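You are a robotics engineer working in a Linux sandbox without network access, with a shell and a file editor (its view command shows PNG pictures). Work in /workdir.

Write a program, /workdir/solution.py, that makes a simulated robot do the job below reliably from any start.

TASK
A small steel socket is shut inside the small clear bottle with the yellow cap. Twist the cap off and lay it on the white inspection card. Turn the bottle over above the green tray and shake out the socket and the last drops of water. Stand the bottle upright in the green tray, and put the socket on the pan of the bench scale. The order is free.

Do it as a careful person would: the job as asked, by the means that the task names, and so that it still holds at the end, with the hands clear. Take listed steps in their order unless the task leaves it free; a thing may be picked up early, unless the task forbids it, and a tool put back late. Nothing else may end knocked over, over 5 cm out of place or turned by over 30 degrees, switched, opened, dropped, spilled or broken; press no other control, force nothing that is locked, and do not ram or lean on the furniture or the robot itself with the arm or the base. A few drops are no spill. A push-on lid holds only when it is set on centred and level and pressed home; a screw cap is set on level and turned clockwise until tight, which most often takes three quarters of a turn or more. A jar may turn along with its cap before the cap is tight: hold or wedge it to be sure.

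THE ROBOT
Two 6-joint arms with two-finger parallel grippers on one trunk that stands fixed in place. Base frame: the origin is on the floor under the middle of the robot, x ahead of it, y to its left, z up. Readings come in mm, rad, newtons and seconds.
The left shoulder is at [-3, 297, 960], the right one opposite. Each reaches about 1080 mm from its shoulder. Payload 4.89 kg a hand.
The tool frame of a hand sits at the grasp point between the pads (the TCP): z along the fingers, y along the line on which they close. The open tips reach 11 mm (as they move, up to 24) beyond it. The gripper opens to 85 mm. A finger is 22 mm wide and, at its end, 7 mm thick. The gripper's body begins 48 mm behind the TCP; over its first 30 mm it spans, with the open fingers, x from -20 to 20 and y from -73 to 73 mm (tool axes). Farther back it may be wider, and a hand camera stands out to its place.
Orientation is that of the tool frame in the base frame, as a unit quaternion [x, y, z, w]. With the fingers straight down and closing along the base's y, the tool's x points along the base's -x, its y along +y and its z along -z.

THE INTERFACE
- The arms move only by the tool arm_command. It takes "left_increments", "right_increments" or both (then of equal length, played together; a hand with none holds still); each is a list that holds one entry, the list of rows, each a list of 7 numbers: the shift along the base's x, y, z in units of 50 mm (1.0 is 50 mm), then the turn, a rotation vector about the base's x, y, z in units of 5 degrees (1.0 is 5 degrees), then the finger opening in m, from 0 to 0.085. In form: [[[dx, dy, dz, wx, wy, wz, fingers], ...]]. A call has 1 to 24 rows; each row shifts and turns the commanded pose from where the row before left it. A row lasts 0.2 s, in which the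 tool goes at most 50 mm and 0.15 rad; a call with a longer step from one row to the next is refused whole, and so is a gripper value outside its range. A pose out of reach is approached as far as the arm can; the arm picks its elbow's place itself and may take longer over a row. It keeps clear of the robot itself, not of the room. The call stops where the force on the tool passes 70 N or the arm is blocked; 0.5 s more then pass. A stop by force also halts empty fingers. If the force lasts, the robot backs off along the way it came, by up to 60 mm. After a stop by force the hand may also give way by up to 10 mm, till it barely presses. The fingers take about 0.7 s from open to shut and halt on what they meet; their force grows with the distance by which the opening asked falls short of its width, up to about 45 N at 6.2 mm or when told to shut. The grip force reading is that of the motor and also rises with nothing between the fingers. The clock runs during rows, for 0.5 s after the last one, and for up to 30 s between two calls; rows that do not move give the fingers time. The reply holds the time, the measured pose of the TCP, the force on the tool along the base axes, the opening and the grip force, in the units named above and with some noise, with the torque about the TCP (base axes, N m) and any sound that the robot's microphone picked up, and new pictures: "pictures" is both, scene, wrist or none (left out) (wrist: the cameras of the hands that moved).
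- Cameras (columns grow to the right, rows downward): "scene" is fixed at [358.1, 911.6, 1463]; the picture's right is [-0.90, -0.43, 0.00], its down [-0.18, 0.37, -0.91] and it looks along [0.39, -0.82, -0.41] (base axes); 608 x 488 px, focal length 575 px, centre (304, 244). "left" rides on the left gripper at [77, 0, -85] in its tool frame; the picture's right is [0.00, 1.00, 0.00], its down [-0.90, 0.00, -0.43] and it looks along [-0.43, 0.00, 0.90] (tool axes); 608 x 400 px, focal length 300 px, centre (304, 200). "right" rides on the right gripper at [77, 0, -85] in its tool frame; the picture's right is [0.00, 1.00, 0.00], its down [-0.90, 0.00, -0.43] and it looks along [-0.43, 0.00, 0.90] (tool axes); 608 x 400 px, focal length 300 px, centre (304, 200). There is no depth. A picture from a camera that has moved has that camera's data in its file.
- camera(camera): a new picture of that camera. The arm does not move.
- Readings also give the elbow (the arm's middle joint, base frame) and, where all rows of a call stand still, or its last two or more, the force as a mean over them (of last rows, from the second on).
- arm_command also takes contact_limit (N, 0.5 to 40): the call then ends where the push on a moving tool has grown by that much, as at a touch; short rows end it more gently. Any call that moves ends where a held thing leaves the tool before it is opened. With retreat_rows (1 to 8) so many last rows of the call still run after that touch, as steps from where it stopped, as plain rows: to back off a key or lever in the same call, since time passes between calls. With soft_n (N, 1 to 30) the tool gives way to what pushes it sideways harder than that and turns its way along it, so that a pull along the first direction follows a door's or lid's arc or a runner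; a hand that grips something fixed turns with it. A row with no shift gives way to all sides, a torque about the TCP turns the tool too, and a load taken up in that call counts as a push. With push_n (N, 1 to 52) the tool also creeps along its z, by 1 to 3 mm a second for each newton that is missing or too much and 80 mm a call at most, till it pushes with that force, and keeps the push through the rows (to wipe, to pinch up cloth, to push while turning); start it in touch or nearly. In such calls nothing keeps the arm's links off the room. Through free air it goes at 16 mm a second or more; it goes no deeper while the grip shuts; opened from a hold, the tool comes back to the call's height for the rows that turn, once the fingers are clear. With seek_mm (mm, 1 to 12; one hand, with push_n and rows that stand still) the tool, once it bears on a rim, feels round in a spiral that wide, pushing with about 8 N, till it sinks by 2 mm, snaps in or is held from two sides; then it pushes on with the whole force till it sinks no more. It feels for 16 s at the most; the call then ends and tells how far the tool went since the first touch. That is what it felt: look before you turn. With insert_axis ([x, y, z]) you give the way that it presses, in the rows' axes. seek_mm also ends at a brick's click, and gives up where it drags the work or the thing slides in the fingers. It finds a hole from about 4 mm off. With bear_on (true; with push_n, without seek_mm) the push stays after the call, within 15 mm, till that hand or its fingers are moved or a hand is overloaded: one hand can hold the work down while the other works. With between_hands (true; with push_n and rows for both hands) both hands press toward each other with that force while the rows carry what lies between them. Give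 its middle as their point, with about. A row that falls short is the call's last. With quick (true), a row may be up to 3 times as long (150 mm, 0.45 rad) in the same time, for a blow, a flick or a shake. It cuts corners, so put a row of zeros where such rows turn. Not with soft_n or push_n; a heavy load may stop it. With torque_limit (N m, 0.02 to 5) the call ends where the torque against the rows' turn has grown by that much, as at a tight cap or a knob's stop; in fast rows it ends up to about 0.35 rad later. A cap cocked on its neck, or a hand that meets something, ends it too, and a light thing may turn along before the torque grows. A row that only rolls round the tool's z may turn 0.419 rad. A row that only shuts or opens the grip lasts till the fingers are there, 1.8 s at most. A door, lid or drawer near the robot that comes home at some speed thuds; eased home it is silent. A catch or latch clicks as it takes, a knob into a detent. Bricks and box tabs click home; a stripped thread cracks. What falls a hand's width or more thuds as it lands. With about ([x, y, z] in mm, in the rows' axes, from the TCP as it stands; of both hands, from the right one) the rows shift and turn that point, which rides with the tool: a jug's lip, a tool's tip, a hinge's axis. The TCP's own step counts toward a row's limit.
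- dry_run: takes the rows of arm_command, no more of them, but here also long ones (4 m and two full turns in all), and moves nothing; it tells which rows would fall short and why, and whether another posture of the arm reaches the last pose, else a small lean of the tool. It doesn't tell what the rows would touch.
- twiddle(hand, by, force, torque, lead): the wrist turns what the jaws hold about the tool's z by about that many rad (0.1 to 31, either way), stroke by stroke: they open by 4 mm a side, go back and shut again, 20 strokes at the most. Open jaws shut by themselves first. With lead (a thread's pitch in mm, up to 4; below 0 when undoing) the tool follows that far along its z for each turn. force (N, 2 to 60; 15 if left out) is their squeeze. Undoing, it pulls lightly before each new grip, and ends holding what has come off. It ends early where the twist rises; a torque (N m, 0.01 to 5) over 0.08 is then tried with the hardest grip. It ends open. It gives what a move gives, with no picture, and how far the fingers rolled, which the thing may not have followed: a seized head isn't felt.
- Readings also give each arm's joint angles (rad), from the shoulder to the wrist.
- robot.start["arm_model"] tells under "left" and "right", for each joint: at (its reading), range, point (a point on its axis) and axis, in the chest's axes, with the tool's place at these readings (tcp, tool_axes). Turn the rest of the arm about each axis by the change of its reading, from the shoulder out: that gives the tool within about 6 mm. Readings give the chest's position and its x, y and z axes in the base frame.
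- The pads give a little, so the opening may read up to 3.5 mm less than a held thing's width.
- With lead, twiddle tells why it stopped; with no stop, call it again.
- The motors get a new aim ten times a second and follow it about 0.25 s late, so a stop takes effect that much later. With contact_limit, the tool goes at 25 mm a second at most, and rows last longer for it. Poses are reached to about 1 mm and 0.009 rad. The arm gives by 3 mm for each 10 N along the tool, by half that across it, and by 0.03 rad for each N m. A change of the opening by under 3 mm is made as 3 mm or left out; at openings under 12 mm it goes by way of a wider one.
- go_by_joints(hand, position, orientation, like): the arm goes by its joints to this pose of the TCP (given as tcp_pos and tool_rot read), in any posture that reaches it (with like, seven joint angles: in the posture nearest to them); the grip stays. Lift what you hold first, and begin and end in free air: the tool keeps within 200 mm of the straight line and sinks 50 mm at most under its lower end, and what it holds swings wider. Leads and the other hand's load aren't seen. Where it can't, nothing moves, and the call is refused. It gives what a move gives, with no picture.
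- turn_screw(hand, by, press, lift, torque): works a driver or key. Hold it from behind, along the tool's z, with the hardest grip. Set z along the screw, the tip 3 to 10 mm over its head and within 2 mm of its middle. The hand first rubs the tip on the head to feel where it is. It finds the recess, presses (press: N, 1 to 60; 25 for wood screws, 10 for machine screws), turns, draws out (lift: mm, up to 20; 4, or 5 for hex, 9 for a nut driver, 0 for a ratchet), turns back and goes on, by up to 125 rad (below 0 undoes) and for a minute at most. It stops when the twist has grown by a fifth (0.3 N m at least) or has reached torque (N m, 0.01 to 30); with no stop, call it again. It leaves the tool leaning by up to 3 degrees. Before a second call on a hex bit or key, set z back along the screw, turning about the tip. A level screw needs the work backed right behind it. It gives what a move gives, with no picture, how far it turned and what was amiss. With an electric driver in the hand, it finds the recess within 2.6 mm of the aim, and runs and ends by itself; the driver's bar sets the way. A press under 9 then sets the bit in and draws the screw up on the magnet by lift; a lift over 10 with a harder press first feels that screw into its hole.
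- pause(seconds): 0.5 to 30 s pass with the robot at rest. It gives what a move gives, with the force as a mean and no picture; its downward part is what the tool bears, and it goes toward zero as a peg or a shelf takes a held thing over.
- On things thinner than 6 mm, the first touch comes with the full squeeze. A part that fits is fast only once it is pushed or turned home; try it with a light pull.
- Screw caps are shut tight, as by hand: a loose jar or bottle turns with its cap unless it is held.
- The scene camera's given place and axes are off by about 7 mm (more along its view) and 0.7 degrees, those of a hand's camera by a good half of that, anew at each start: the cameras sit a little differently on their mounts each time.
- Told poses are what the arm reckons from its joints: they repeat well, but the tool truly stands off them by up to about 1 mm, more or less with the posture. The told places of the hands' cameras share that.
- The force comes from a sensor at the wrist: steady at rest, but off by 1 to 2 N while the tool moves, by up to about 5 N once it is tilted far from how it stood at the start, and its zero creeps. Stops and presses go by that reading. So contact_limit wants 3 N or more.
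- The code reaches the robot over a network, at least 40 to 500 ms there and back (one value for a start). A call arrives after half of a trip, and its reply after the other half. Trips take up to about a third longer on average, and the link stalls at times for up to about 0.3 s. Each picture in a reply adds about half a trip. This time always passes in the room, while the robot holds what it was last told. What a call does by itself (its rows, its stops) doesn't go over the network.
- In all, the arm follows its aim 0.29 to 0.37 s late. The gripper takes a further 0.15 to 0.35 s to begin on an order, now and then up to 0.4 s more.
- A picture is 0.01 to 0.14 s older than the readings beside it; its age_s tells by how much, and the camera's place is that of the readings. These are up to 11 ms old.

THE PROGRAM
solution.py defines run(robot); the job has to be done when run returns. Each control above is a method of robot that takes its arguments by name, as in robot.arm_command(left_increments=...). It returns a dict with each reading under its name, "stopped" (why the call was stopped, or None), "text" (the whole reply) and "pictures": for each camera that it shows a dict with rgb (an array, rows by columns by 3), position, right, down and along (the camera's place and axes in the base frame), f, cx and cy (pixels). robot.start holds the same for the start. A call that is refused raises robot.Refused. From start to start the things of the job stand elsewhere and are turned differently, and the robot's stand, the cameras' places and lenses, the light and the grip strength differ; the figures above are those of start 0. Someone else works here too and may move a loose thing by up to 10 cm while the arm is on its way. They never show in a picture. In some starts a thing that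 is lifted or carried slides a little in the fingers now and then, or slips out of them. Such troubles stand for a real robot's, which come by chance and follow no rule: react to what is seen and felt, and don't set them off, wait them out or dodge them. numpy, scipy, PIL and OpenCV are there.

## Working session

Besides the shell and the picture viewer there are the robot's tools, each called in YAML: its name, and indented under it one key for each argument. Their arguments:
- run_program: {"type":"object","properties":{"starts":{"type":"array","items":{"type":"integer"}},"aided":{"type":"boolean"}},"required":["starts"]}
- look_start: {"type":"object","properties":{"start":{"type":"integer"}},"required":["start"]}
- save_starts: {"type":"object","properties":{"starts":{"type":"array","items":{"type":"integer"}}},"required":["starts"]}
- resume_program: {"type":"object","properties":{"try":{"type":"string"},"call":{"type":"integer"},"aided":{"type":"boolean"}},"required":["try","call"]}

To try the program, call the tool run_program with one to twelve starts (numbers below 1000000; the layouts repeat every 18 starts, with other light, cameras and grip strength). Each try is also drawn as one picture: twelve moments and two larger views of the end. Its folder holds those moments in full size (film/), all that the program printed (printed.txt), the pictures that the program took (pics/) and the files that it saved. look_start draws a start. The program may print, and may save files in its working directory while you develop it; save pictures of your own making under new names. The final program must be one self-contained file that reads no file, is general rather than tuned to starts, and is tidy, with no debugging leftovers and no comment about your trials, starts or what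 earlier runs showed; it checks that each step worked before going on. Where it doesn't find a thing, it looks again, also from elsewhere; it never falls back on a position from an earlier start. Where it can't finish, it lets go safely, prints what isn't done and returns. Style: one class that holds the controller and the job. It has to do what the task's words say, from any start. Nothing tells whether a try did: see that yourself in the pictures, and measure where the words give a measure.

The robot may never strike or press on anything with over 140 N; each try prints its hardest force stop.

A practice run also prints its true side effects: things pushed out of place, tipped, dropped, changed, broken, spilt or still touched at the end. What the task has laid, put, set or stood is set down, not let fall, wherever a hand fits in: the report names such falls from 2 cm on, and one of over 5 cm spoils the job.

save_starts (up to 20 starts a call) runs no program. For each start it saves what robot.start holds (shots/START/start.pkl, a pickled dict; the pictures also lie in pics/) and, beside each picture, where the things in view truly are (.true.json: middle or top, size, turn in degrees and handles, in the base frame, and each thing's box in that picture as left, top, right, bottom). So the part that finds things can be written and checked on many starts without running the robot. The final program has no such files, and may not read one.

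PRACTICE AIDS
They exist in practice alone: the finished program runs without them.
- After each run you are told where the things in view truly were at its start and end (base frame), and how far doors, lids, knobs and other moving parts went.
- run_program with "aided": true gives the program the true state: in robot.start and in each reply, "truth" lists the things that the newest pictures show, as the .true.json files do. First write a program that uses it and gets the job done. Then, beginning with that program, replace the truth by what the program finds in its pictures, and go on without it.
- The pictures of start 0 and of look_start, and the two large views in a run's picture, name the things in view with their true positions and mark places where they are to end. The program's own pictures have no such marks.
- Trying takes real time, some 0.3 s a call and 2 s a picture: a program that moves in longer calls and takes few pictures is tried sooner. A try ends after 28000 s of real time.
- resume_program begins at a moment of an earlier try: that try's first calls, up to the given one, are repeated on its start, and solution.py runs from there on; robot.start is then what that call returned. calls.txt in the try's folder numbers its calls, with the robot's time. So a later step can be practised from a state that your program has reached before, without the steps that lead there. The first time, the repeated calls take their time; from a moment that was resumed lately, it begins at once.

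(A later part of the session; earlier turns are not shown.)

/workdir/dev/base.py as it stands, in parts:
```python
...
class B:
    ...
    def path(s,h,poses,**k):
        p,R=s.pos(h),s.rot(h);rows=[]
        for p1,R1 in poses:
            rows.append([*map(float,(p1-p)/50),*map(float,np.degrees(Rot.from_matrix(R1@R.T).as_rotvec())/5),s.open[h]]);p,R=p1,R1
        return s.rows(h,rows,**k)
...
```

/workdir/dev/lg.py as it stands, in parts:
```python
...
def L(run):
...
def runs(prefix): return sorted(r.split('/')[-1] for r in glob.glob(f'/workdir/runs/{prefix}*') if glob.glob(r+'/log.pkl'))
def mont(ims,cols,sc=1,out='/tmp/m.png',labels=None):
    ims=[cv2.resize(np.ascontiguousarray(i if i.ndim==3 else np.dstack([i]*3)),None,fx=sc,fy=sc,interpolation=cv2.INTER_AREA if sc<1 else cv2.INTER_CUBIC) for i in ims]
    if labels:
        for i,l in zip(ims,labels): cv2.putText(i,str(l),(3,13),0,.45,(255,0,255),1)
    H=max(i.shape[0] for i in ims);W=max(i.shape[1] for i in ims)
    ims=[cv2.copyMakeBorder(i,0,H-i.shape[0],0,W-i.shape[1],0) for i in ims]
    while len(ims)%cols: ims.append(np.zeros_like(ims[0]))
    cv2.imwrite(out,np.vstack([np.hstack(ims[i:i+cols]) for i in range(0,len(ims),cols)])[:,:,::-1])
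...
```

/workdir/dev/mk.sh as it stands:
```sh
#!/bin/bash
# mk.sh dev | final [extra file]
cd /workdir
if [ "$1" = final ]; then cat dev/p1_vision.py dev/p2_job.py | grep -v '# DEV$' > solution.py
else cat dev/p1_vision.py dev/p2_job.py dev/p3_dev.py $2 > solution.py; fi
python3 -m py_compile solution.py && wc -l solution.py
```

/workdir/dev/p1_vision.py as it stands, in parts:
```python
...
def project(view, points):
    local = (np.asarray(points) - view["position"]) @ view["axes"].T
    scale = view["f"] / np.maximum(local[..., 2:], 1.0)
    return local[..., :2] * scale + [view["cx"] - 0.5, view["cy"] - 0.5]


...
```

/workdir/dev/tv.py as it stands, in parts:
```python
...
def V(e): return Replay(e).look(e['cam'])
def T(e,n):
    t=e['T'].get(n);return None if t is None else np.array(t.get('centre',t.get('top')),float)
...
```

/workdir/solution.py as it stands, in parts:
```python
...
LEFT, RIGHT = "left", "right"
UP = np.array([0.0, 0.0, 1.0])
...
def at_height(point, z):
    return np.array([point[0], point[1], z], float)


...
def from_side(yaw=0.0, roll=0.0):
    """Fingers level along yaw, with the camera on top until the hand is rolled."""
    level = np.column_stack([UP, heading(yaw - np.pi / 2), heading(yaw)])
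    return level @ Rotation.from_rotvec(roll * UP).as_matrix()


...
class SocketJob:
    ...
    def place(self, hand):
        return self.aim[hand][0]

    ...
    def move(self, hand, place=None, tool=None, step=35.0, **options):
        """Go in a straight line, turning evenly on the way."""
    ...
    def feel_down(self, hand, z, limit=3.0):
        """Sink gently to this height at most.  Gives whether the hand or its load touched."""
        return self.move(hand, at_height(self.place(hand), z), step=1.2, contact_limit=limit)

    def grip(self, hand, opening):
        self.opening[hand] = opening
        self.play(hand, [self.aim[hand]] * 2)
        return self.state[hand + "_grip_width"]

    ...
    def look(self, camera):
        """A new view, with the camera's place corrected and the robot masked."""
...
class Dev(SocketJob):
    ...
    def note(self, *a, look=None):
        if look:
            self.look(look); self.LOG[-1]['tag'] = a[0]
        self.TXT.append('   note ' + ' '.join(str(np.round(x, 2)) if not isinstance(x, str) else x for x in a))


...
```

```bash
cd /workdir; cat dev/p3_dev.py; cat dev/sum.py; cat dev/tv.py; cat dev/x1.py; cat dev/x2.py
```

```text
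# ---- development only
import pickle
np.set_printoptions(precision=1, suppress=True, linewidth=200)
WATCH = ('water bottle', 'card', 'green finished parts tray', '10 mm socket', 'bench scale pan', 'lid')


class Dev(SocketJob):
    def __init__(self, robot):
        self.LOG = []; self.TXT = []; self.tag = 'start'; self.last = {}; self.n = 0; self.T = {}
        super().__init__(robot)
        for c, p in robot.start['pictures'].items():
            self.keep(c, p, robot.start.get('truth'))

    def keep(self, c, p, tr):
        self.LOG.append(dict(tag=self.tag, n=self.n, cam=c, pic=dict(p, rgb=cv2.imencode('.png', p['rgb'])[1]), truth=tr or [],
                             mount=dict(self.mount), bench=self.bench, frames=dict(self.frames), aim=dict(self.aim), opening=dict(self.opening),
                             st={k: v for k, v in self.state.items() if k not in ('pictures', 'truth', 'text', 'arm_model')}))
        for t in tr or []:
            n = t['name']
            if n in WATCH:
                x = np.array(t.get('centre', t.get('top')))
                self.T[n] = t
                if n not in self.last or np.linalg.norm(x - self.last[n]) > 3:
                    self.TXT.append(f"      [{len(self.LOG)-1}] truth {n} {x} yaw {t.get('yaw')} tilt {t.get('tilt')}")
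                    self.last[n] = x

    def call(self, control, **a):
        import inspect
        names = [f.function for f in inspect.stack(0)[1:10]]
        names = [n for n in names if n not in ('play', 'follow', 'move', 'call', 'look', 'attempt', 'work', 'run', '<genexpr>', '<module>')]
        self.tag = '/'.join(names[:2])
        r = super().call(control, **a)
        self.n += 1
        if control == 'camera':
            self.keep(a['camera'], r['pictures'][a['camera']], r.get('truth'))
        else:
            h = a.get('hand') or ('left' if 'left_increments' in a else 'right')
            extra = [l for l in r['text'].split('chest axes')[-1].split('\n')[1:] if l.strip() and not l.startswith('stopped')]
            self.TXT.append(f"{self.n} {r['time']:.1f} {self.tag} {h} {np.array(r[h+'_tcp_pos'])} w {r[h+'_grip_width']} F {r[h+'_wrist_force']} {(r['stopped'] or '')[:110]} {extra or ''}")
        return r

    def note(self, *a, look=None):
        if look:
            self.look(look); self.LOG[-1]['tag'] = a[0]
        self.TXT.append('   note ' + ' '.join(str(np.round(x, 2)) if not isinstance(x, str) else x for x in a))


def run(robot):
    job = Dev(robot)
    try:
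        job.work()
        job.note('final', look='scene')
    finally:
        pickle.dump(job.LOG, open('log.pkl', 'wb'))
        open('log.txt', 'w').write('\n'.join(job.TXT) + '\n')
import sys,glob,re
for d in sorted(glob.glob(f'/workdir/runs/{sys.argv[1]}*'),key=lambda d:int(d.split('start')[-1])):
    t=open(d+'/log.txt').read().split('\n')
    f=lambda k:[l.split(k)[1].strip() for l in t if k in l]
    odd=[l[:170] for l in t if re.match(r'\d',l) and re.search(r'\] \S',l.split(' F ')[-1]) and 'as was asked' not in l and 'come off' not in l]
    print(d.split('/')[-1],'bench',f('note bench'),'stood',f('note stood'),'pan',f('note on pan'),'scale',[x.split()[0] for x in f('note scale')],'card',[x.split()[0] for x in f('note card')],'tray',[x.split()[0] for x in f('note tray')])
    for l in odd: print('    ',l)
import sys,time;sys.path.insert(0,'/workdir/dev')
from lg import L,sel,runs,mont
exec(open('/workdir/dev/p1_vision.py').read()+open('/workdir/dev/p2_job.py').read())
np.set_printoptions(precision=1,suppress=True,linewidth=200)
class Replay(SocketJob):
    def __init__(s,e):
        s.e=e;s.state=dict(e['st']);s.aim=dict(e['aim']);s.opening=dict(e['opening']);s.mount=e['mount'] or {h:np.zeros(3) for h in(LEFT,RIGHT)}
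        for h in(LEFT,RIGHT): s.mount.setdefault(h,np.zeros(3))
        s.bench=e['bench'] or 880;s.frames=dict(e['frames']);s.base={LEFT:np.array([60,420,960.]),RIGHT:np.array([60,-420,960.])};s.socket=s.bottle=None
    def call(s,c,**a): return {'pictures':{s.e['cam']:s.e['pic']}}
    def note(s,*a,**k): s.noted=a
def V(e): return Replay(e).look(e['cam'])
def T(e,n):
    t=e['T'].get(n);return None if t is None else np.array(t.get('centre',t.get('top')),float)
def dy(a,b): return round((np.degrees(a)-b+90)%180-90,1)
def masked(v):
    im=v['rgb'].copy();im[~v['clear'],0]=255;return im


def run(robot):
    import pickle
    robot.start.setdefault('arm_model', {h: {'point': [[60., 420. * s, 0.]]} for h, s in (('left', 1), ('right', -1))})
    job = Dev(robot)
    job.opening[LEFT] = 0; job.bench = 880.5; job.mount = {h: np.zeros(3) for h in (LEFT, RIGHT)}
    try:
        p, R = job.aim[LEFT]
        job.frames['tray'] = (p + 108 * R[:, 0] + [45, 30, 0], 0.0)
        last = None
        job.follow(LEFT, job.pouring_poses(range(168, 89, -6)))
        for a in range(30):
            try:
                job.follow(LEFT, job.pouring_poses([96, 102, 108, 102, 96, 90, 84, 78, 72, 78, 84, 90]))
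            except RuntimeError as e:
                print(a, job.state['time'], e, job.TXT[-2]); job.look(LEFT); job.look(RIGHT); print(job.T['water bottle']); break
            if job.state['left_grip_width'] != last:
                last = job.state['left_grip_width']
                job.look(LEFT)
                t = job.T['water bottle']; p, R = job.pose(LEFT)
                print(a, job.n, job.state['time'], (np.array(t['centre']) - p) @ R, t['tilt'], job.state['left_grip_width'], job.state['left_grip_force'], job.state['left_wrist_force'])
                if abs(((np.array(t['centre']) - p) @ R)).max() > 22: job.look(RIGHT); break
    finally:
        pickle.dump(job.LOG, open('log.pkl', 'wb'))


def run(robot):
    import pickle
    job = Dev(robot)
    rng = np.random.default_rng(int(abs(robot.start['left_tcp_pos'][0]) * 10))
    try:
        job.survey(); job.bench = 880.
        job.move(RIGHT, [560, -400, 1300])
        job.search('tray', LEFT)
        b = np.array(job.T['water bottle']['centre'])
        job.grip_bottle(at_height(b, 985)); job.look(LEFT)
        job.carry_to_tray(); job.look(LEFT)
        job.feel_down(LEFT, 960, 4); job.grip(LEFT, 85)
        for h, pitch, d in [(65, 8, 0), (80, 15, -8), (95, -3, -12), (125, -10, 4), (150, 0, -10), (160, -15, 0), (145, 22, -5)]:
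            job.move(LEFT, job.place(LEFT) - [80, 0, 0], step=20); job.note('standing', look=LEFT)
            b = np.array(job.T['water bottle']['centre'])
            if job.T['water bottle']['tilt'] > 3: break
            R = Rotation.from_rotvec([0, np.radians(pitch), 0]).as_matrix() @ from_side()
            p = at_height(b, 884 + h) - d * R[:, 2]
            job.move(LEFT, p - [80, 0, 0], R); job.move(LEFT, p, step=15); w = job.grip(LEFT, 0)
            job.move(LEFT, p + 45 * UP); job.note('odd', look=LEFT)
            job.move(LEFT, at_height(p, 1090), from_side()); job.note('odd', look=LEFT)
            job.move(LEFT, None, from_side(0, -1.5)); job.move(LEFT, None, from_side(0, -3.0)); job.note('odd', look=LEFT)
            job.move(LEFT, None, from_side(0, -1.5)); job.move(LEFT, None, from_side())
            job.move(LEFT, p + 25 * UP, R); job.feel_down(LEFT, p[2] - 8, 4); job.grip(LEFT, 85)
    except RuntimeError as e:
        print(e)
    finally:
        pickle.dump(job.LOG, open('log.pkl', 'wb'))
        open('log.txt', 'w').write('\n'.join(job.TXT) + '\n')
```

```bash
cd /workdir; ls runs | tr '\n' ' '; for s in 7 13; do echo == $s; grep -v 'note \(cap\|card\|tray\|scale\)' runs/012_start$s/log.txt | awk '/carry_to_tray/{f=1} f' | cut -c1-190 | head -60; done
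```

```text
002_start0 003_start0 004_start0 005_start0 006_start1 006_start11 006_start2 006_start3 006_start5 006_start9 007_start2 008_start2 009_start11 011_start4 011_start6 012_start10 012_start12 012_start13 012_start14 012_start15 012_start16 012_start17 012_start18 012_start19 012_start20 012_start7 012_start8 013_start7 014_start7 015_start7 016_start7 017_start12 017_start15 017_start19 017_start22 == 7
32 80.3 rise/carry_to_tray left [ 719.1 -369.4 1034.5] w 59.2 F [0.4, -1.9, 0.4]  
33 85.9 carry_to_tray/lay_cap left [ 731.3  213.8 1034.6] w 59.2 F [0.1, -2.6, 2.5]  
34 87.3 carry_to_tray/lay_cap left [ 732.7  286.5 1034.2] w 58.8 F [0.2, -2.6, 2.6]  
      [9] truth water bottle [ 735.  286. 1035.] yaw 47.0 tilt 0
      [9] truth 10 mm socket [734. 287. 946.] yaw 46.0 tilt 0
      [9] truth lid [ 721. -372. 1175.] yaw 180.0 tilt 1
36 95.0 hover/settle_over right [ 635.1 -148.5 1083. ] w 31.2 F [-0.5, 0.1, 0.5]  
      [10] truth lid [ 634. -148. 1069.] yaw 180.0 tilt 1
38 98.0 hover/settle_over right [ 635.4 -146.6  972.8] w 31.2 F [-0.3, 0.0, 0.1]  
      [11] truth lid [ 635. -146.  958.] yaw 180.0 tilt 1
40 100.8 lay_cap/_run_code right [ 633.6 -145.6  924.6] w 31.2 F [-0.8, 0.3, 0.4]  
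41 105.4 feel_down/lay_cap right [ 634.  -145.4  906.1] w 31.2 F [-0.3, 0.0, 1.3] stopped in row 20 (right hand): the force on the tool changed by as much as was asked; the commanded pose no
42 106.6 feel_down/lay_cap right [ 634.  -145.4  906.1] w 31.2 F [-0.2, 0.2, 0.9]  
43 108.4 grip/lay_cap right [ 634.  -145.4  906.1] w 56.0 F [-0.4, 0.1, 0.3]  
44 110.4 rise/lay_cap right [ 634.2 -145.4 1052.6] w 56.0 F [-0.8, -0.1, 0.0]  
      [12] truth lid [ 634. -145.  889.] yaw 180.0 tilt 0
46 113.7 grip/lay_cap right [ 634.2 -145.4 1052.2] w 84.8 F [-0.3, -0.1, 0.0]  
47 115.2 rise/watch_tray right [ 634.  -145.4 1149.8] w 84.8 F [0.0, 0.1, -0.3]  
48 118.2 watch_tray/empty_bottle right [ 619.8  -72.9 1250.1] w 84.8 F [-1.5, 2.0, -0.2]  
50 126.1 shake_out/empty_bottle left [ 733.6  282.4 1030. ] w 58.8 F [-0.3, -2.5, 2.7]  
51 131.7 shake_out/empty_bottle left [ 733.6  185.6 1007.3] w 58.8 F [-0.2, -2.4, 3.1]  
52 135.3 shake_out/empty_bottle left [ 733.6  267.7 1027.9] w 58.8 F [-0.3, -2.7, 2.9]  
53 137.7 shake_out/empty_bottle left [ 733.2  267.3 1028.6] w 58.8 F [-0.1, -2.6, 3.2]  
54 140.1 shake_out/empty_bottle left [ 733.3  267.2 1028.4] w 58.8 F [-0.4, -2.7, 3.1]  
      [14] truth water bottle [ 735.  267. 1027.] yaw -47.0 tilt 172
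      [14] truth 10 mm socket [821. 336. 892.] yaw 110.0 tilt 90
   note shaken 40
56 143.7 shake_out/empty_bottle left [ 733.8  267.4 1027.3] w 58.8 F [-0.3, -2.3, 3.3]  
57 146.9 shake_out/empty_bottle left [ 733.7  267.2 1028.1] w 58.8 F [-0.5, -2.1, 2.9]  
   note shaken 100
59 149.7 shake_out/empty_bottle left [ 733.3  267.7 1029.1] w 58.8 F [-0.3, -2.8, 3.6]  
60 152.1 shake_out/empty_bottle left [ 733.1  267.7 1028.5] w 58.8 F [-0.2, -2.6, 3.4]  
   note shaken 100
62 157.9 shake_out/empty_bottle left [ 733.5  269.3 1029.3] w 57.6 F [0.0, -2.7, 2.8]  
63 158.9 shake_out/empty_bottle left [ 733.9  281.9 1029.6] w 57.6 F [-0.2, -2.6, 3.4]  
64 161.3 empty_bottle/_run_code left [ 879.1  391.4 1030. ] w 57.6 F [-0.4, -2.8, 2.9]  
65 162.3 watch_tray/empty_bottle right [ 619.7  -67.1 1250.3] w 84.8 F [-1.3, 1.5, 0.2]  
      [17] truth water bottle [ 871.  391. 1072.] yaw 45.0 tilt 4
   note socket [827.2 345.2 893. ] -2.78 29.54 16.58
67 166.4 stand_bottle/_run_code left [ 663.8  362.2 1029.9] w 57.6 F [0.2, -2.6, 3.3]  
68 167.6 stand_bottle/_run_code left [ 663.9  362.4 1012.4] w 57.6 F [-0.1, -2.6, 3.3]  
69 173.2 feel_down/stand_bottle left [664.3 362.5 983.4] w 57.6 F [-0.2, -2.3, 3.6]  
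70 177.2 feel_down/stand_bottle left [664.5 362.4 964.3] w 57.6 F [-0.4, -2.7, 3.3]  
71 178.6 stand_bottle/_run_code left [ 663.8  362.3 1029.2] w 57.6 F [-0.4, -2.3, 3.0]  
72 179.8 stand_bottle/_run_code left [ 663.7  362.4 1011.3] w 57.6 F [0.0, -3.1, 3.6]  
73 185.4 feel_down/stand_bottle left [664.  362.4 982.5] w 57.6 F [-0.1, -2.4, 3.5]  
74 189.4 feel_down/stand_bottle left [664.1 362.4 963.4] w 57.6 F [-0.1, -2.4, 3.2]  
75 190.8 stand_bottle/_run_code left [ 664.   362.7 1028.4] w 57.6 F [0.0, -2.6, 3.1]  
76 191.9 stand_bottle/_run_code left [ 663.7  362.4 1010.4] w 57.6 F [0.0, -2.5, 3.1]  
77 197.5 feel_down/stand_bottle left [663.9 362.5 981.9] w 57.6 F [-0.1, -2.6, 3.5]  
78 201.5 feel_down/stand_bottle left [664.2 362.7 962.3] w 57.6 F [-0.3, -2.7, 3.4]  
79 202.9 stand_bottle/_run_code left [ 664.1  362.8 1027.7] w 57.6 F [-0.1, -2.7, 3.1]  
80 204.1 stand_bottle/_run_code left [ 664.3  362.8 1009.9] w 57.6 F [0.0, -2.6, 3.3]  
81 209.7 feel_down/stand_bottle left [664.3 362.2 981.2] w 57.6 F [-0.3, -2.4, 3.1]  
82 213.7 feel_down/stand_bottle left [664.6 362.2 961.7] w 57.6 F [-0.5, -2.6, 3.4]  
      [18] truth water bottle [ 655.  362. 1003.] yaw 45.0 tilt 5
   note final
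== 13
34 82.7 rise/carry_to_tray left [ 717.4 -366.9 1034.3] w 59.2 F [0.4, 0.4, 0.4]  
35 88.3 carry_to_tray/lay_cap left [ 767.9  221.9 1034.4] w 58.9 F [0.8, -0.8, 0.6]  
36 89.7 carry_to_tray/lay_cap left [ 774.1  295.  1034.1] w 58.9 F [0.9, -0.8, 0.6]  
      [10] truth water bottle [ 780.  294. 1035.] yaw 48.0 tilt 0
      [10] truth 10 mm socket [780. 294. 946.] yaw 47.0 tilt 0
      [10] truth lid [ 722. -372. 1177.] yaw -180.0 tilt 0
38 97.4 hover/settle_over right [ 720.7 -173.9 1082.3] w 31.3 F [0.1, -0.2, -0.7]  
      [11] truth lid [ 722. -174. 1071.] yaw -180.0 tilt 0
40 100.4 hover/settle_over right [ 721.2 -175.7  972.7] w 31.3 F [-0.2, 0.1, -0.7]  
      [12] truth lid [ 722. -176.  961.] yaw -180.0 tilt 0
42 103.6 lay_cap/_run_code right [ 720.5 -177.2  923.8] w 31.3 F [-0.2, 0.1, -0.1]  
43 108.2 feel_down/lay_cap right [ 721.  -177.   905.7] w 31.3 F [-0.7, -0.2, 0.1] stopped in row 20 (right hand): the force on the tool changed by as much as was asked; the commanded pose n
44 109.4 feel_down/lay_cap right [ 721.  -177.   905.7] w 31.3 F [-0.4, -0.1, -0.4]  
45 111.0 grip/lay_cap right [ 721.  -177.   905.7] w 56.0 F [-0.4, -0.2, -0.6]  
46 112.9 rise/lay_cap right [ 720.7 -177.  1052.9] w 56.0 F [-0.5, -0.1, -0.6]  
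      [13] truth lid [ 722. -177.  889.] yaw 180.0 tilt 0
48 116.0 grip/lay_cap right [ 720.8 -177.  1052.8] w 84.7 F [-0.6, 0.1, -0.5]  
49 117.6 rise/watch_tray right [ 719.8 -177.  1150.2] w 84.7 F [0.1, 0.3, -0.7]  
50 120.7 watch_tray/empty_bottle right [ 619.4  -64.6 1250.6] w 84.7 F [0.2, 1.8, -0.2]  
52 127.7 shake_out/empty_bottle left [ 771.3  288.9 1030.1] w 58.9 F [1.0, -0.4, 1.2]  
53 133.3 shake_out/empty_bottle left [ 771.7  192.  1006.9] w 58.9 F [1.0, -0.7, 0.9]  
54 136.9 shake_out/empty_bottle left [ 771.1  273.5 1027.9] w 58.9 F [1.5, -0.7, 2.0]  
55 139.2 shake_out/empty_bottle left [ 771.4  273.3 1028.7] w 58.9 F [1.2, -0.5, 1.6]  
56 141.6 shake_out/empty_bottle left [ 771.5  273.4 1028.1] w 58.3 F [1.0, -0.6, 1.7]  
      [15] truth water bottle [ 777.  273. 1026.] yaw -47.0 tilt 172
      [15] truth 10 mm socket [738. 407. 892.] yaw 49.0 tilt 90
   note shaken 40
58 145.1 shake_out/empty_bottle left [ 771.   273.2 1026.9] w 58.0 F [1.1, -0.6, 1.6]  
59 148.3 shake_out/empty_bottle left [ 770.8  273.5 1028. ] w 58.0 F [1.2, -0.4, 1.7]  
      [16] truth water bottle [ 771.  273. 1022.] yaw -45.0 tilt 172
   note shaken 100
61 151.1 shake_out/empty_bottle left [ 771.5  273.8 1028.8] w 58.0 F [1.1, -0.5, 1.7]  
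62 153.4 shake_out/empty_bottle left [ 771.5  273.6 1027.9] w 58.0 F [1.2, -0.8, 1.7]  
      [17] truth water bottle [ 763.  274. 1018.] yaw -45.0 tilt 172
   note shaken 100
64 160.1 shake_out/empty_bottle left [ 772.   276.4 1034.1] w 55.1 F [1.5, 0.6, 11.0]  
65 161.0 shake_out/empty_bottle left [ 772.   287.3 1035.8] w 55.1 F [1.1, -4.1, 12.3]  
66 163.4 empty_bottle/_run_code left [ 928.   380.  1030.3] w 56.0 F [1.0, -0.7, 3.3]  
67 164.4 watch_tray/empty_bottle right [ 619.4  -61.4 1250.1] w 84.7 F [0.1, 2.0, -0.2]  
      [18] truth water bottle [903. 373. 989.] yaw 49.0 tilt 28
      [18] truth green finished parts tray [842. 370. 896.] yaw 0.0 tilt 0
      [18] truth 10 mm socket [758. 453. 892.] yaw 51.0 tilt 90
   note socket [753.5 455.2 892.9] 2.16 28.23 16.79
69 167.4 stand_bottle/_run_code left [ 948.7  303.3 1030.7] w 56.0 F [0.8, 1.1, 2.8]  
70 168.5 stand_bottle/_run_code left [ 950.7  303.9 1029.4] w 56.0 F [4.0, 3.8, 32.8]  
71 169.7 stand_bottle/_run_code left [ 950.7  303.9 1029.4] w 56.0 F [3.8, 3.8, 32.1]  
72 170.7 stand_bottle/_run_code left [ 949.3  304.4 1029.8] w 56.0 F [5.3, 2.3, 32.8]  
73 171.8 stand_bottle/_run_code left [ 951.   306.7 1028. ] w 55.7 F [9.6, 5.7, 60.1]  
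74 173.0 stand_bottle/_run_code left [ 951.1  307.2 1027.5] w 55.7 F [9.2, 6.4, 59.9]  
75 174.0 stand_bottle/_run_code left [ 949.9  304.8 1028.3] w 55.7 F [11.0, 7.9, 58.6]  
76 175.1 stand_bottle/_run_code left [ 951.5  305.3 1027. ] w 56.0 F [0.1, 0.9, 6.3] stopped in row 2 (left hand): the force on the tool passed its limit at 82 N (the readings are from after
77 176.3 stand_bottle/_run_code left [ 951.3  305.5 1027.8] w 55.7 F [-0.1, -0.8, 6.7]  ['stops so far: 1, the hardest at 82 N']
78 177.2 stand_bottle/_run_code left [ 949.2  304.8 1028.8] w 56.0 F [2.2, 0.9, 4.7]  ['stops so far: 1, the hardest at 82 N']
79 178.4 stand_bottle/_run_code left [ 950.1  306.2 1027.2] w 56.0 F [4.5, 3.6, 33.3]  ['stops so far: 1, the hardest at 82 N']
80 179.6 stand_bottle/_run_code left [ 950.1  306.3 1027.1] w 55.7 F [4.4, 3.6, 33.3]  ['stops so far: 1, the hardest at 82 N']
      [19] truth water bottle [924. 299. 987.] yaw 49.0 tilt 31
      [19] truth green finished parts tray [843. 364. 896.] yaw 0.0 tilt 0
      [19] truth 10 mm socket [759. 447. 892.] yaw 51.0 tilt 90
   note final
```

```bash
cd /workdir; cat dev/lg.py; cat > /tmp/a.py <<'E'
import sys;sys.path.insert(0,'/workdir/dev')
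from tv import *
ims=[]
for r in runs('012')+runs('011'):
    es=[e for e in L(r) if e['tag'] in('put',)]
    for e in es[:1]: ims.append(e['pic']['rgb'])
print(len(ims))
mont(ims[:6],3)
E
python3 /tmp/a.py
```

```text
import pickle,cv2,numpy as np,glob
def L(run):
    out=pickle.load(open(f'/workdir/runs/{run}/log.pkl','rb'))
    for e in out:
        e['pic']['rgb']=cv2.imdecode(e['pic']['rgb'],1);e['run']=run
        e['T']={}
        for t in e['truth']:
            if t['name']=='inspection card' and 'inspection card' in e['T']: continue
            e['T'][t['name']]=t
    return out
def sel(runs,tag,cam=None):
    return [e for r in runs for e in L(r) if (e['tag']==tag or (not isinstance(tag,str) and e['tag'] in tag)) and cam in(None,e['cam'])]
def runs(prefix): return sorted(r.split('/')[-1] for r in glob.glob(f'/workdir/runs/{prefix}*') if glob.glob(r+'/log.pkl'))
def mont(ims,cols,sc=1,out='/tmp/m.png',labels=None):
    ims=[cv2.resize(np.ascontiguousarray(i if i.ndim==3 else np.dstack([i]*3)),None,fx=sc,fy=sc,interpolation=cv2.INTER_AREA if sc<1 else cv2.INTER_CUBIC) for i in ims]
    if labels:
        for i,l in zip(ims,labels): cv2.putText(i,str(l),(3,13),0,.45,(255,0,255),1)
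    H=max(i.shape[0] for i in ims);W=max(i.shape[1] for i in ims)
    ims=[cv2.copyMakeBorder(i,0,H-i.shape[0],0,W-i.shape[1],0) for i in ims]
    while len(ims)%cols: ims.append(np.zeros_like(ims[0]))
    cv2.imwrite(out,np.vstack([np.hstack(ims[i:i+cols]) for i in range(0,len(ims),cols)])[:,:,::-1])
def proj(c,P):
    d=np.asarray(P,float)-c['position'];z=d@c['along']
    return np.stack([c['cx']+c['f']*(d@c['right'])/z,c['cy']+c['f']*(d@c['down'])/z],-1)
8
```

View /tmp/m.png

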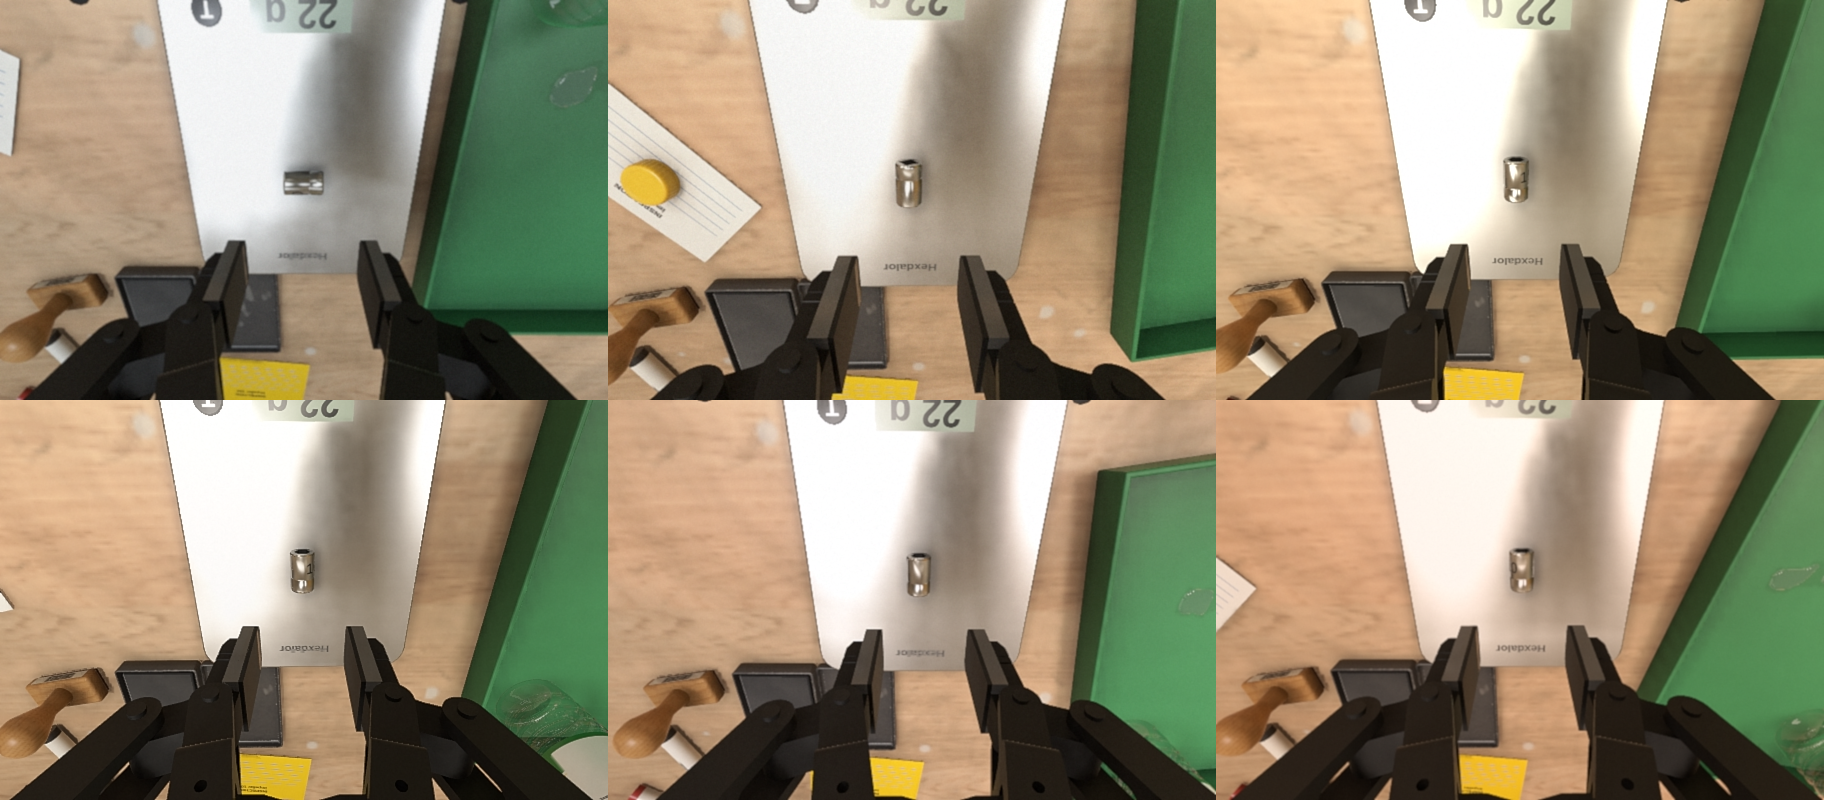

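```bash
cd /workdir; cat > dev/mkres.py <<'E'
# mkres.py <run> <call> <experiment file>: solution.py for resume_program, with the job's state as it was
import sys,subprocess;sys.path.insert(0,'/workdir/dev')
from lg import L
import numpy as np
run,n,x=sys.argv[1],int(sys.argv[2]),sys.argv[3]
es=[e for e in L(run) if e['n']<=n]; e=es[-1]
nxt=[f for f in L(run) if f['n']>n]
fr=(nxt[0] if nxt else e)['frames'] if e['n']==n else e['frames']
st=dict(mount={h:v.tolist() for h,v in e['mount'].items()},bench=None if e['bench'] is None else float(e['bench']),frames={k:(v[0].tolist(),float(v[1])) for k,v in fr.items()},
        opening={h:float(v) for h,v in e['opening'].items()},chest=list(map(float,e['st']['chest position'])))
open('/tmp/res.py','w').write(f'''
STATE = {st!r}
def restore(robot):
    robot.start.setdefault('arm_model', {{h: {{'point': [[60., 420. * s, 0.]]}} for h, s in (('left', 1), ('right', -1))}})
    job = Dev(robot)
    job.mount = {{h: np.array(v) for h, v in STATE['mount'].items()}}; job.bench = STATE['bench']
    job.frames = {{k: (np.array(v[0]), v[1]) for k, v in STATE['frames'].items()}}; job.opening = dict(STATE['opening'])
    return job
def run(robot):
    job = restore(robot)
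    try:
        experiment(job)
    finally:
        pickle.dump(job.LOG, open('log.pkl', 'wb'))
        open('log.txt', 'w').write('\\n'.join(job.TXT) + '\\n')
'''+open(x).read())
print('picture call',e['n'],e['tag'],st['opening'],list(fr))
subprocess.run(['/workdir/dev/mk.sh','dev','/tmp/res.py'])
E
cat > dev/x3.py <<'E'
def experiment(job):
    rng = np.random.default_rng(int(abs(job.frames['tray'][0][0]) * 10))
    job.look(LEFT)
    job.feel_down(LEFT, 960, 4); job.grip(LEFT, 85)
    for h, pitch, d in [(80, 12, -8), (125, -10, 4), (150, 0, -10), (160, -15, 0), (145, 22, -5), (170, 5, -5), (135, -20, -12), (155, 12, -13)]:
        job.move(LEFT, job.place(LEFT) - [80, 0, 0], step=20); job.note('standing', look=LEFT); job.note('standing', look=RIGHT)
        b = np.array(job.T['water bottle']['centre'])
        if job.T['water bottle']['tilt'] > 3: break
        R = Rotation.from_rotvec([0, np.radians(pitch), 0]).as_matrix() @ from_side()
        p = at_height(b, 884 + h) - d * R[:, 2]
        job.move(LEFT, p - [80, 0, 0], R); job.move(LEFT, p, step=15); w = job.grip(LEFT, 0)
        job.move(LEFT, p + 45 * UP)
        job.move(LEFT, at_height(p, 1090), from_side()); job.note('odd', w, look=LEFT); job.note('odd', look=RIGHT)
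        job.move(LEFT, None, from_side(0, -1.5)); job.move(LEFT, None, from_side(0, -3.0)); job.note('odd', look=LEFT)
        job.move(LEFT, None, from_side(0, -1.5)); job.move(LEFT, None, from_side())
        job.move(LEFT, p + 25 * UP, R); job.feel_down(LEFT, p[2] - 8, 4); job.grip(LEFT, 85)
E
for s in 15 12 19 10; do grep -n 'watch_tray/empty' runs/012_start$s/log.txt | head -1; done; python3 dev/mkres.py 012_start15 50 dev/x3.py; sed -n 45,53p runs/012_start15/calls.txt | cut -c1-150
```

```text
60:50 116.5 watch_tray/empty_bottle right [ 620.1  -40.7 1250.3] w 85.1 F [0.6, 0.1, -0.3]  
92:87 168.0 watch_tray/empty_bottle right [ 619.3  -65.4 1250.3] w 85.2 F [0.5, 0.8, 0.8]  
60:50 139.7 watch_tray/empty_bottle right [ 620.1  -83.5 1250. ] w 85.1 F [-1.0, 0.4, 0.1]  
58:48 120.5 watch_tray/empty_bottle right [ 619.6 -109.  1249.6] w 84.7 F [0.2, 0.0, -0.1]  
915 solution.py
picture call 47 lay_cap/_run_code {'left': 0.0, 'right': 56.0} ['tray', 'card']
45 107.0 s arm_command
46 109.0 s arm_command
47 109.0 s camera
48 112.0 s arm_command
49 113.5 s arm_command
50 116.5 s arm_command
51 116.5 s camera
52 124.3 s arm_command
53 129.8 s arm_command
```

```bash
cd /workdir; python3 dev/mkres.py 012_start15 51 dev/x3.py
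```

```text
915 solution.py
picture call 51 watch_tray/empty_bottle {'left': 0.0, 'right': 85.0} ['tray', 'card', 'scale']
```

resume_program:
  try: "012_start15"
  call: 51
  aided: true

```text
start 15: the program ran to its end; ended at 397 s after 157 calls; force stops 0; side effects: none; picture: runs/018_start15/film.png
truly, at the start (base frame, mm): water bottle middle [720.0, -320.0, 986.0], turned 0.0 degrees; card top [710.0, -197.0, 882.0], turned 75.0 degrees; green finished parts tray middle [738.0, 368.0, 896.0], turned 1.0 degrees; green finished parts tray inside top [738.0, 368.0, 884.0], turned 1.0 degrees; 10 mm socket middle [720.0, -320.0, 898.0], turned 0.0 degrees; bench scale pan top [738.0, 90.0, 898.0], turned -90.0 degrees; lid middle [720.0, -320.0, 1090.0], turned 0.0 degrees
truly, at the end (base frame, mm): water bottle middle [709.0, 350.0, 990.0], turned 45.0 degrees; card top [710.0, -197.0, 882.0], turned 75.0 degrees; green finished parts tray middle [738.0, 368.0, 896.0], turned 1.0 degrees; green finished parts tray inside top [738.0, 368.0, 884.0], turned 1.0 degrees; 10 mm socket middle [779.0, 455.0, 892.0], turned -14.0 degrees; bench scale pan top [738.0, 90.0, 898.0], turned -90.0 degrees; turned blank middle [670.0, 610.0, 926.0], turned 0.0 degrees; bench scale middle [720.0, 90.0, 889.0], turned -90.0 degrees; turned blank middle [870.0, 610.0, 926.0], turned 0.0 degrees; bench scale tare button middle [634.0, 35.0, 899.0], slid to -0.0 (shut 0.0, open 2.0); blue blank tray middle [770.0, 670.0, 896.0], turned 0.0 degrees; turned blank middle [670.0, 725.0, 926.0], turned 0.0 degrees; lid middle [709.0, -198.0, 889.0], turned 180.0 degrees; inspection card middle [710.0, -197.0, 881.0], turned -11.0 degrees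; turned blank middle [870.0, 725.0, 926.0], turned 0.0 degrees; rubber stamp middle [860.0, -130.0, 919.0], turned -80.0 degrees
truly, parts that move: bench scale tare button slides from 0 (shut) to 2 (open) mm: -0 at the start, -0 to -0 on the way, -0 at the end; right workbench drawer slides from 0 (shut) to 385 (open) mm: 0 at the start, 0 to 0 on the way, 0 at the end; left workbench drawer slides from 0 (shut) to 385 (open) mm: 0 at the start, 0 to 0 on the way, 0 at the end
```

```bash
cd /workdir; python3 dev/mkres.py 012_start12 88 dev/x3.py
```

```text
915 solution.py
picture call 88 watch_tray/empty_bottle {'left': 0.0, 'right': 85.0} ['tray', 'card', 'scale']
```

resume_program:
  try: "012_start12"
  call: 88
  aided: true

```text
start 12: the program ran to its end; ended at 456 s after 157 calls; force stops 0; side effects: none; picture: runs/019_start12/film.png
truly, at the start (base frame, mm): water bottle middle [720.0, -370.0, 986.0], turned 0.0 degrees; card top [743.0, -142.0, 882.0], turned -53.0 degrees; green finished parts tray middle [712.0, 317.0, 896.0], turned 13.0 degrees; green finished parts tray inside top [712.0, 317.0, 884.0], turned 13.0 degrees; 10 mm socket middle [720.0, -370.0, 898.0], turned 0.0 degrees; bench scale pan top [738.0, 40.0, 898.0], turned -90.0 degrees
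truly, at the end (base frame, mm): water bottle middle [679.0, 296.0, 990.0], turned 47.0 degrees; card top [743.0, -142.0, 882.0], turned -53.0 degrees; green finished parts tray middle [712.0, 317.0, 896.0], turned 12.0 degrees; green finished parts tray inside top [712.0, 317.0, 884.0], turned 12.0 degrees; 10 mm socket middle [635.0, 240.0, 892.0], turned -37.0 degrees; bench scale pan top [738.0, 40.0, 898.0], turned -90.0 degrees; bench scale middle [720.0, 40.0, 889.0], turned -90.0 degrees; turned blank middle [670.0, 560.0, 926.0], turned 0.0 degrees; bench scale tare button middle [634.0, -15.0, 899.0], slid to -0.0 (shut 0.0, open 2.0); turned blank middle [870.0, 560.0, 926.0], turned 0.0 degrees; blue blank tray middle [770.0, 620.0, 896.0], turned 0.0 degrees; lid middle [743.0, -141.0, 889.0], turned 180.0 degrees; inspection card middle [743.0, -142.0, 881.0], turned -139.0 degrees; turned blank middle [670.0, 675.0, 926.0], turned 0.0 degrees; rubber stamp middle [860.0, -180.0, 919.0], turned -80.0 degrees; turned blank middle [870.0, 675.0, 926.0], turned 0.0 degrees
truly, parts that move: bench scale tare button slides from 0 (shut) to 2 (open) mm: -0 at the start, -0 to -0 on the way, -0 at the end; right workbench drawer slides from 0 (shut) to 385 (open) mm: 0 at the start, 0 to 0 on the way, 0 at the end; left workbench drawer slides from 0 (shut) to 385 (open) mm: 0 at the start, 0 to 0 on the way, 0 at the end
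```

```bash
cd /workdir; python3 dev/mkres.py 012_start19 51 dev/x3.py
```

```text
915 solution.py
picture call 51 watch_tray/empty_bottle {'left': 0.0, 'right': 85.0} ['tray', 'card', 'scale']
```

resume_program:
  try: "012_start19"
  call: 51
  aided: true

```text
start 19: the program ran to its end; ended at 497 s after 157 calls; force stops 0; side effects: none; picture: runs/020_start19/film.png
truly, at the start (base frame, mm): water bottle middle [720.0, -370.0, 986.0], turned 0.0 degrees; card top [737.0, -244.0, 882.0], turned -55.0 degrees; green finished parts tray middle [798.0, 296.0, 896.0], turned 168.0 degrees; green finished parts tray inside top [798.0, 296.0, 884.0], turned 168.0 degrees; 10 mm socket middle [720.0, -370.0, 898.0], turned 0.0 degrees; bench scale pan top [738.0, 40.0, 898.0], turned -90.0 degrees; bench scale tare button middle [634.0, -15.0, 899.0], slid to -0.0 (shut 0.0, open 2.0); bench scale middle [720.0, 40.0, 889.0], turned -90.0 degrees
truly, at the end (base frame, mm): water bottle middle [771.0, 275.0, 990.0], turned 45.0 degrees; card top [737.0, -244.0, 882.0], turned -55.0 degrees; green finished parts tray middle [798.0, 296.0, 896.0], turned 168.0 degrees; green finished parts tray inside top [798.0, 296.0, 884.0], turned 168.0 degrees; 10 mm socket middle [683.0, 277.0, 892.0], turned 150.0 degrees; bench scale pan top [738.0, 40.0, 898.0], turned -90.0 degrees; bench scale middle [720.0, 40.0, 889.0], turned -90.0 degrees; turned blank middle [870.0, 560.0, 926.0], turned 0.0 degrees; turned blank middle [670.0, 560.0, 926.0], turned 0.0 degrees; bench scale tare button middle [634.0, -15.0, 899.0], slid to -0.0 (shut 0.0, open 2.0); data sheet middle [1120.0, 140.0, 985.0], its own corners [[1084.0, 213.0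, 888.0], [1085.0, 67.0, 888.0], [1156.0, 67.0, 1081.0], [1156.0, 213.0, 1081.0]], 38% lying open; data sheet stand middle [1120.0, 140.0, 971.0], turned -90.0 degrees; blue blank tray middle [770.0, 620.0, 896.0], turned 0.0 degrees; ink pad middle [888.0, -55.0, 888.0], turned 0.0 degrees; inspection card middle [1000.0, -20.0, 881.0], turned -97.0 degrees; torch middle [1080.0, 500.0, 902.0], turned 80.0 degrees
truly, parts that move: bench scale tare button slides from 0 (shut) to 2 (open) mm: -0 at the start, -0 to -0 on the way, -0 at the end; right workbench drawer slides from 0 (shut) to 385 (open) mm: 0 at the start, 0 to 0 on the way, 0 at the end; left workbench drawer slides from 0 (shut) to 385 (open) mm: 0 at the start, 0 to 0 on the way, 0 at the end; second socket switch turns from -7 (shut) to 7 (open) degrees: 7 at the start, 7 to 7 on the way, 7 at the end; socket switch turns from -7 (shut) to 7 (open) degrees: -7 at the start, -7 to -7 on the way, -7 at the end
```

```bash
cd /workdir; ls -ld --time-style=full-iso runs/011* runs/012* runs/013* runs/017* runs/018* runs/019* runs/020* | awk '{print $7,$9}' | sort | cut -c1-8,19-; ls -l --time-style=full-iso runs/020_start19 runs/020_start19/pics | head -30; uptime
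```

```text
07:56:24 runs/011_start4
07:58:25 runs/011_start6
08:09:04 runs/012_start8
08:12:37 runs/012_start13
08:13:36 runs/012_start18
08:13:36 runs/012_start20
08:14:19 runs/012_start7
08:14:24 runs/012_start15
08:14:32 runs/012_start19
08:14:33 runs/012_start17
08:14:35 runs/012_start14
08:14:38 runs/012_start16
08:15:28 runs/012_start12
08:15:28 runs/012_start10
08:25:37 runs/013_start7
09:06:31 runs/017_start12
09:10:39 runs/017_start15
09:11:25 runs/017_start22
09:12:30 runs/017_start19
09:35:45 runs/018_start15
09:48:41 runs/019_start12
10:04:10 runs/020_start19
runs/020_start19:
total 15116
-rw-r--r-- 1 agent agent     4577 1970-01-01 00:00:00.000000000 +0000 calls.txt
drwxr-xr-x 2 agent agent     4096 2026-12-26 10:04:10.081706900 +0000 film
-rw-r--r-- 1 agent agent  1599815 1970-01-01 00:00:00.000000000 +0000 film.png
-rw-r--r-- 1 agent agent 13797544 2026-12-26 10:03:49.093706900 +0000 log.pkl
-rw-r--r-- 1 agent agent    13690 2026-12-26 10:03:49.094899484 +0000 log.txt
drwxr-xr-x 2 agent agent     4096 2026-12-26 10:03:22.586472471 +0000 pics
-rw-r--r-- 1 agent agent        0 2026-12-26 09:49:17.447696882 +0000 printed.txt
-rw-r--r-- 1 agent agent    44598 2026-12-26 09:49:17.010857813 +0000 solution.py

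runs/020_start19/pics:
total 13148
-rw-r--r-- 1 agent agent    193 1970-01-01 00:00:00.000000000 +0000 068_right.json
-rw-r--r-- 1 agent agent 360362 1970-01-01 00:00:00.000000000 +0000 068_right.png
-rw-r--r-- 1 agent agent    198 1970-01-01 00:00:00.000000000 +0000 069_left.json
-rw-r--r-- 1 agent agent 286828 1970-01-01 00:00:00.000000000 +0000 069_left.png
-rw-r--r-- 1 agent agent    198 1970-01-01 00:00:00.000000000 +0000 077_left.json
-rw-r--r-- 1 agent agent 283822 1970-01-01 00:00:00.000000000 +0000 077_left.png
-rw-r--r-- 1 agent agent    194 1970-01-01 00:00:00.000000000 +0000 078_right.json
-rw-r--r-- 1 agent agent 360913 1970-01-01 00:00:00.000000000 +0000 078_right.png
-rw-r--r-- 1 agent agent    194 1970-01-01 00:00:00.000000000 +0000 085_left.json
-rw-r--r-- 1 agent agent 289549 1970-01-01 00:00:00.000000000 +0000 085_left.png
-rw-r--r-- 1 agent agent    196 1970-01-01 00:00:00.000000000 +0000 086_right.json
-rw-r--r-- 1 agent agent 360482 1970-01-01 00:00:00.000000000 +0000 086_right.png
-rw-r--r-- 1 agent agent    197 1970-01-01 00:00:00.000000000 +0000 090_left.json
-rw-r--r-- 1 agent agent 290409 1970-01-01 00:00:00.000000000 +0000 090_left.png
-rw-r--r-- 1 agent agent    198 1970-01-01 00:00:00.000000000 +0000 100_left.json
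-rw-r--r-- 1 agent agent 297806 1970-01-01 00:00:00.000000000 +0000 100_left.png
-rw-r--r-- 1 agent agent    195 1970-01-01 00:00:00.000000000 +0000 101_right.json
 10:04:39 up  3:38,  0 users,  load average: 0.20, 0.08, 0.06
```

```bash
cd /workdir; cat > /tmp/a.py <<'E'
import sys;sys.path.insert(0,'/workdir/dev')
from tv import *
ims=[];lab=[]
for r in ['018_start15','019_start12']:
    es=[e for e in L(r) if e['tag']=='odd']
    for i in (6,9,12):
        e,f=es[i],es[i+1]
        p,R=e['aim']['left'];b=T(e,'water bottle')
        ims.append(e['pic']['rgb']);lab.append(f"{(b-p)@R} {e['T']['water bottle']['tilt']}")
        v=V(f);c=project(v,p).astype(int)
        x0=np.clip(c[0]-152,0,304);y0=np.clip(c[1]-100,0,200)
        ims.append(cv2.resize(f['pic']['rgb'][y0:y0+200,x0:x0+304],None,fx=2,fy=2,interpolation=cv2.INTER_CUBIC));lab.append('')
mont(ims,4,0.75,labels=lab)
E
python3 /tmp/a.py
```

```text
(no output)
```

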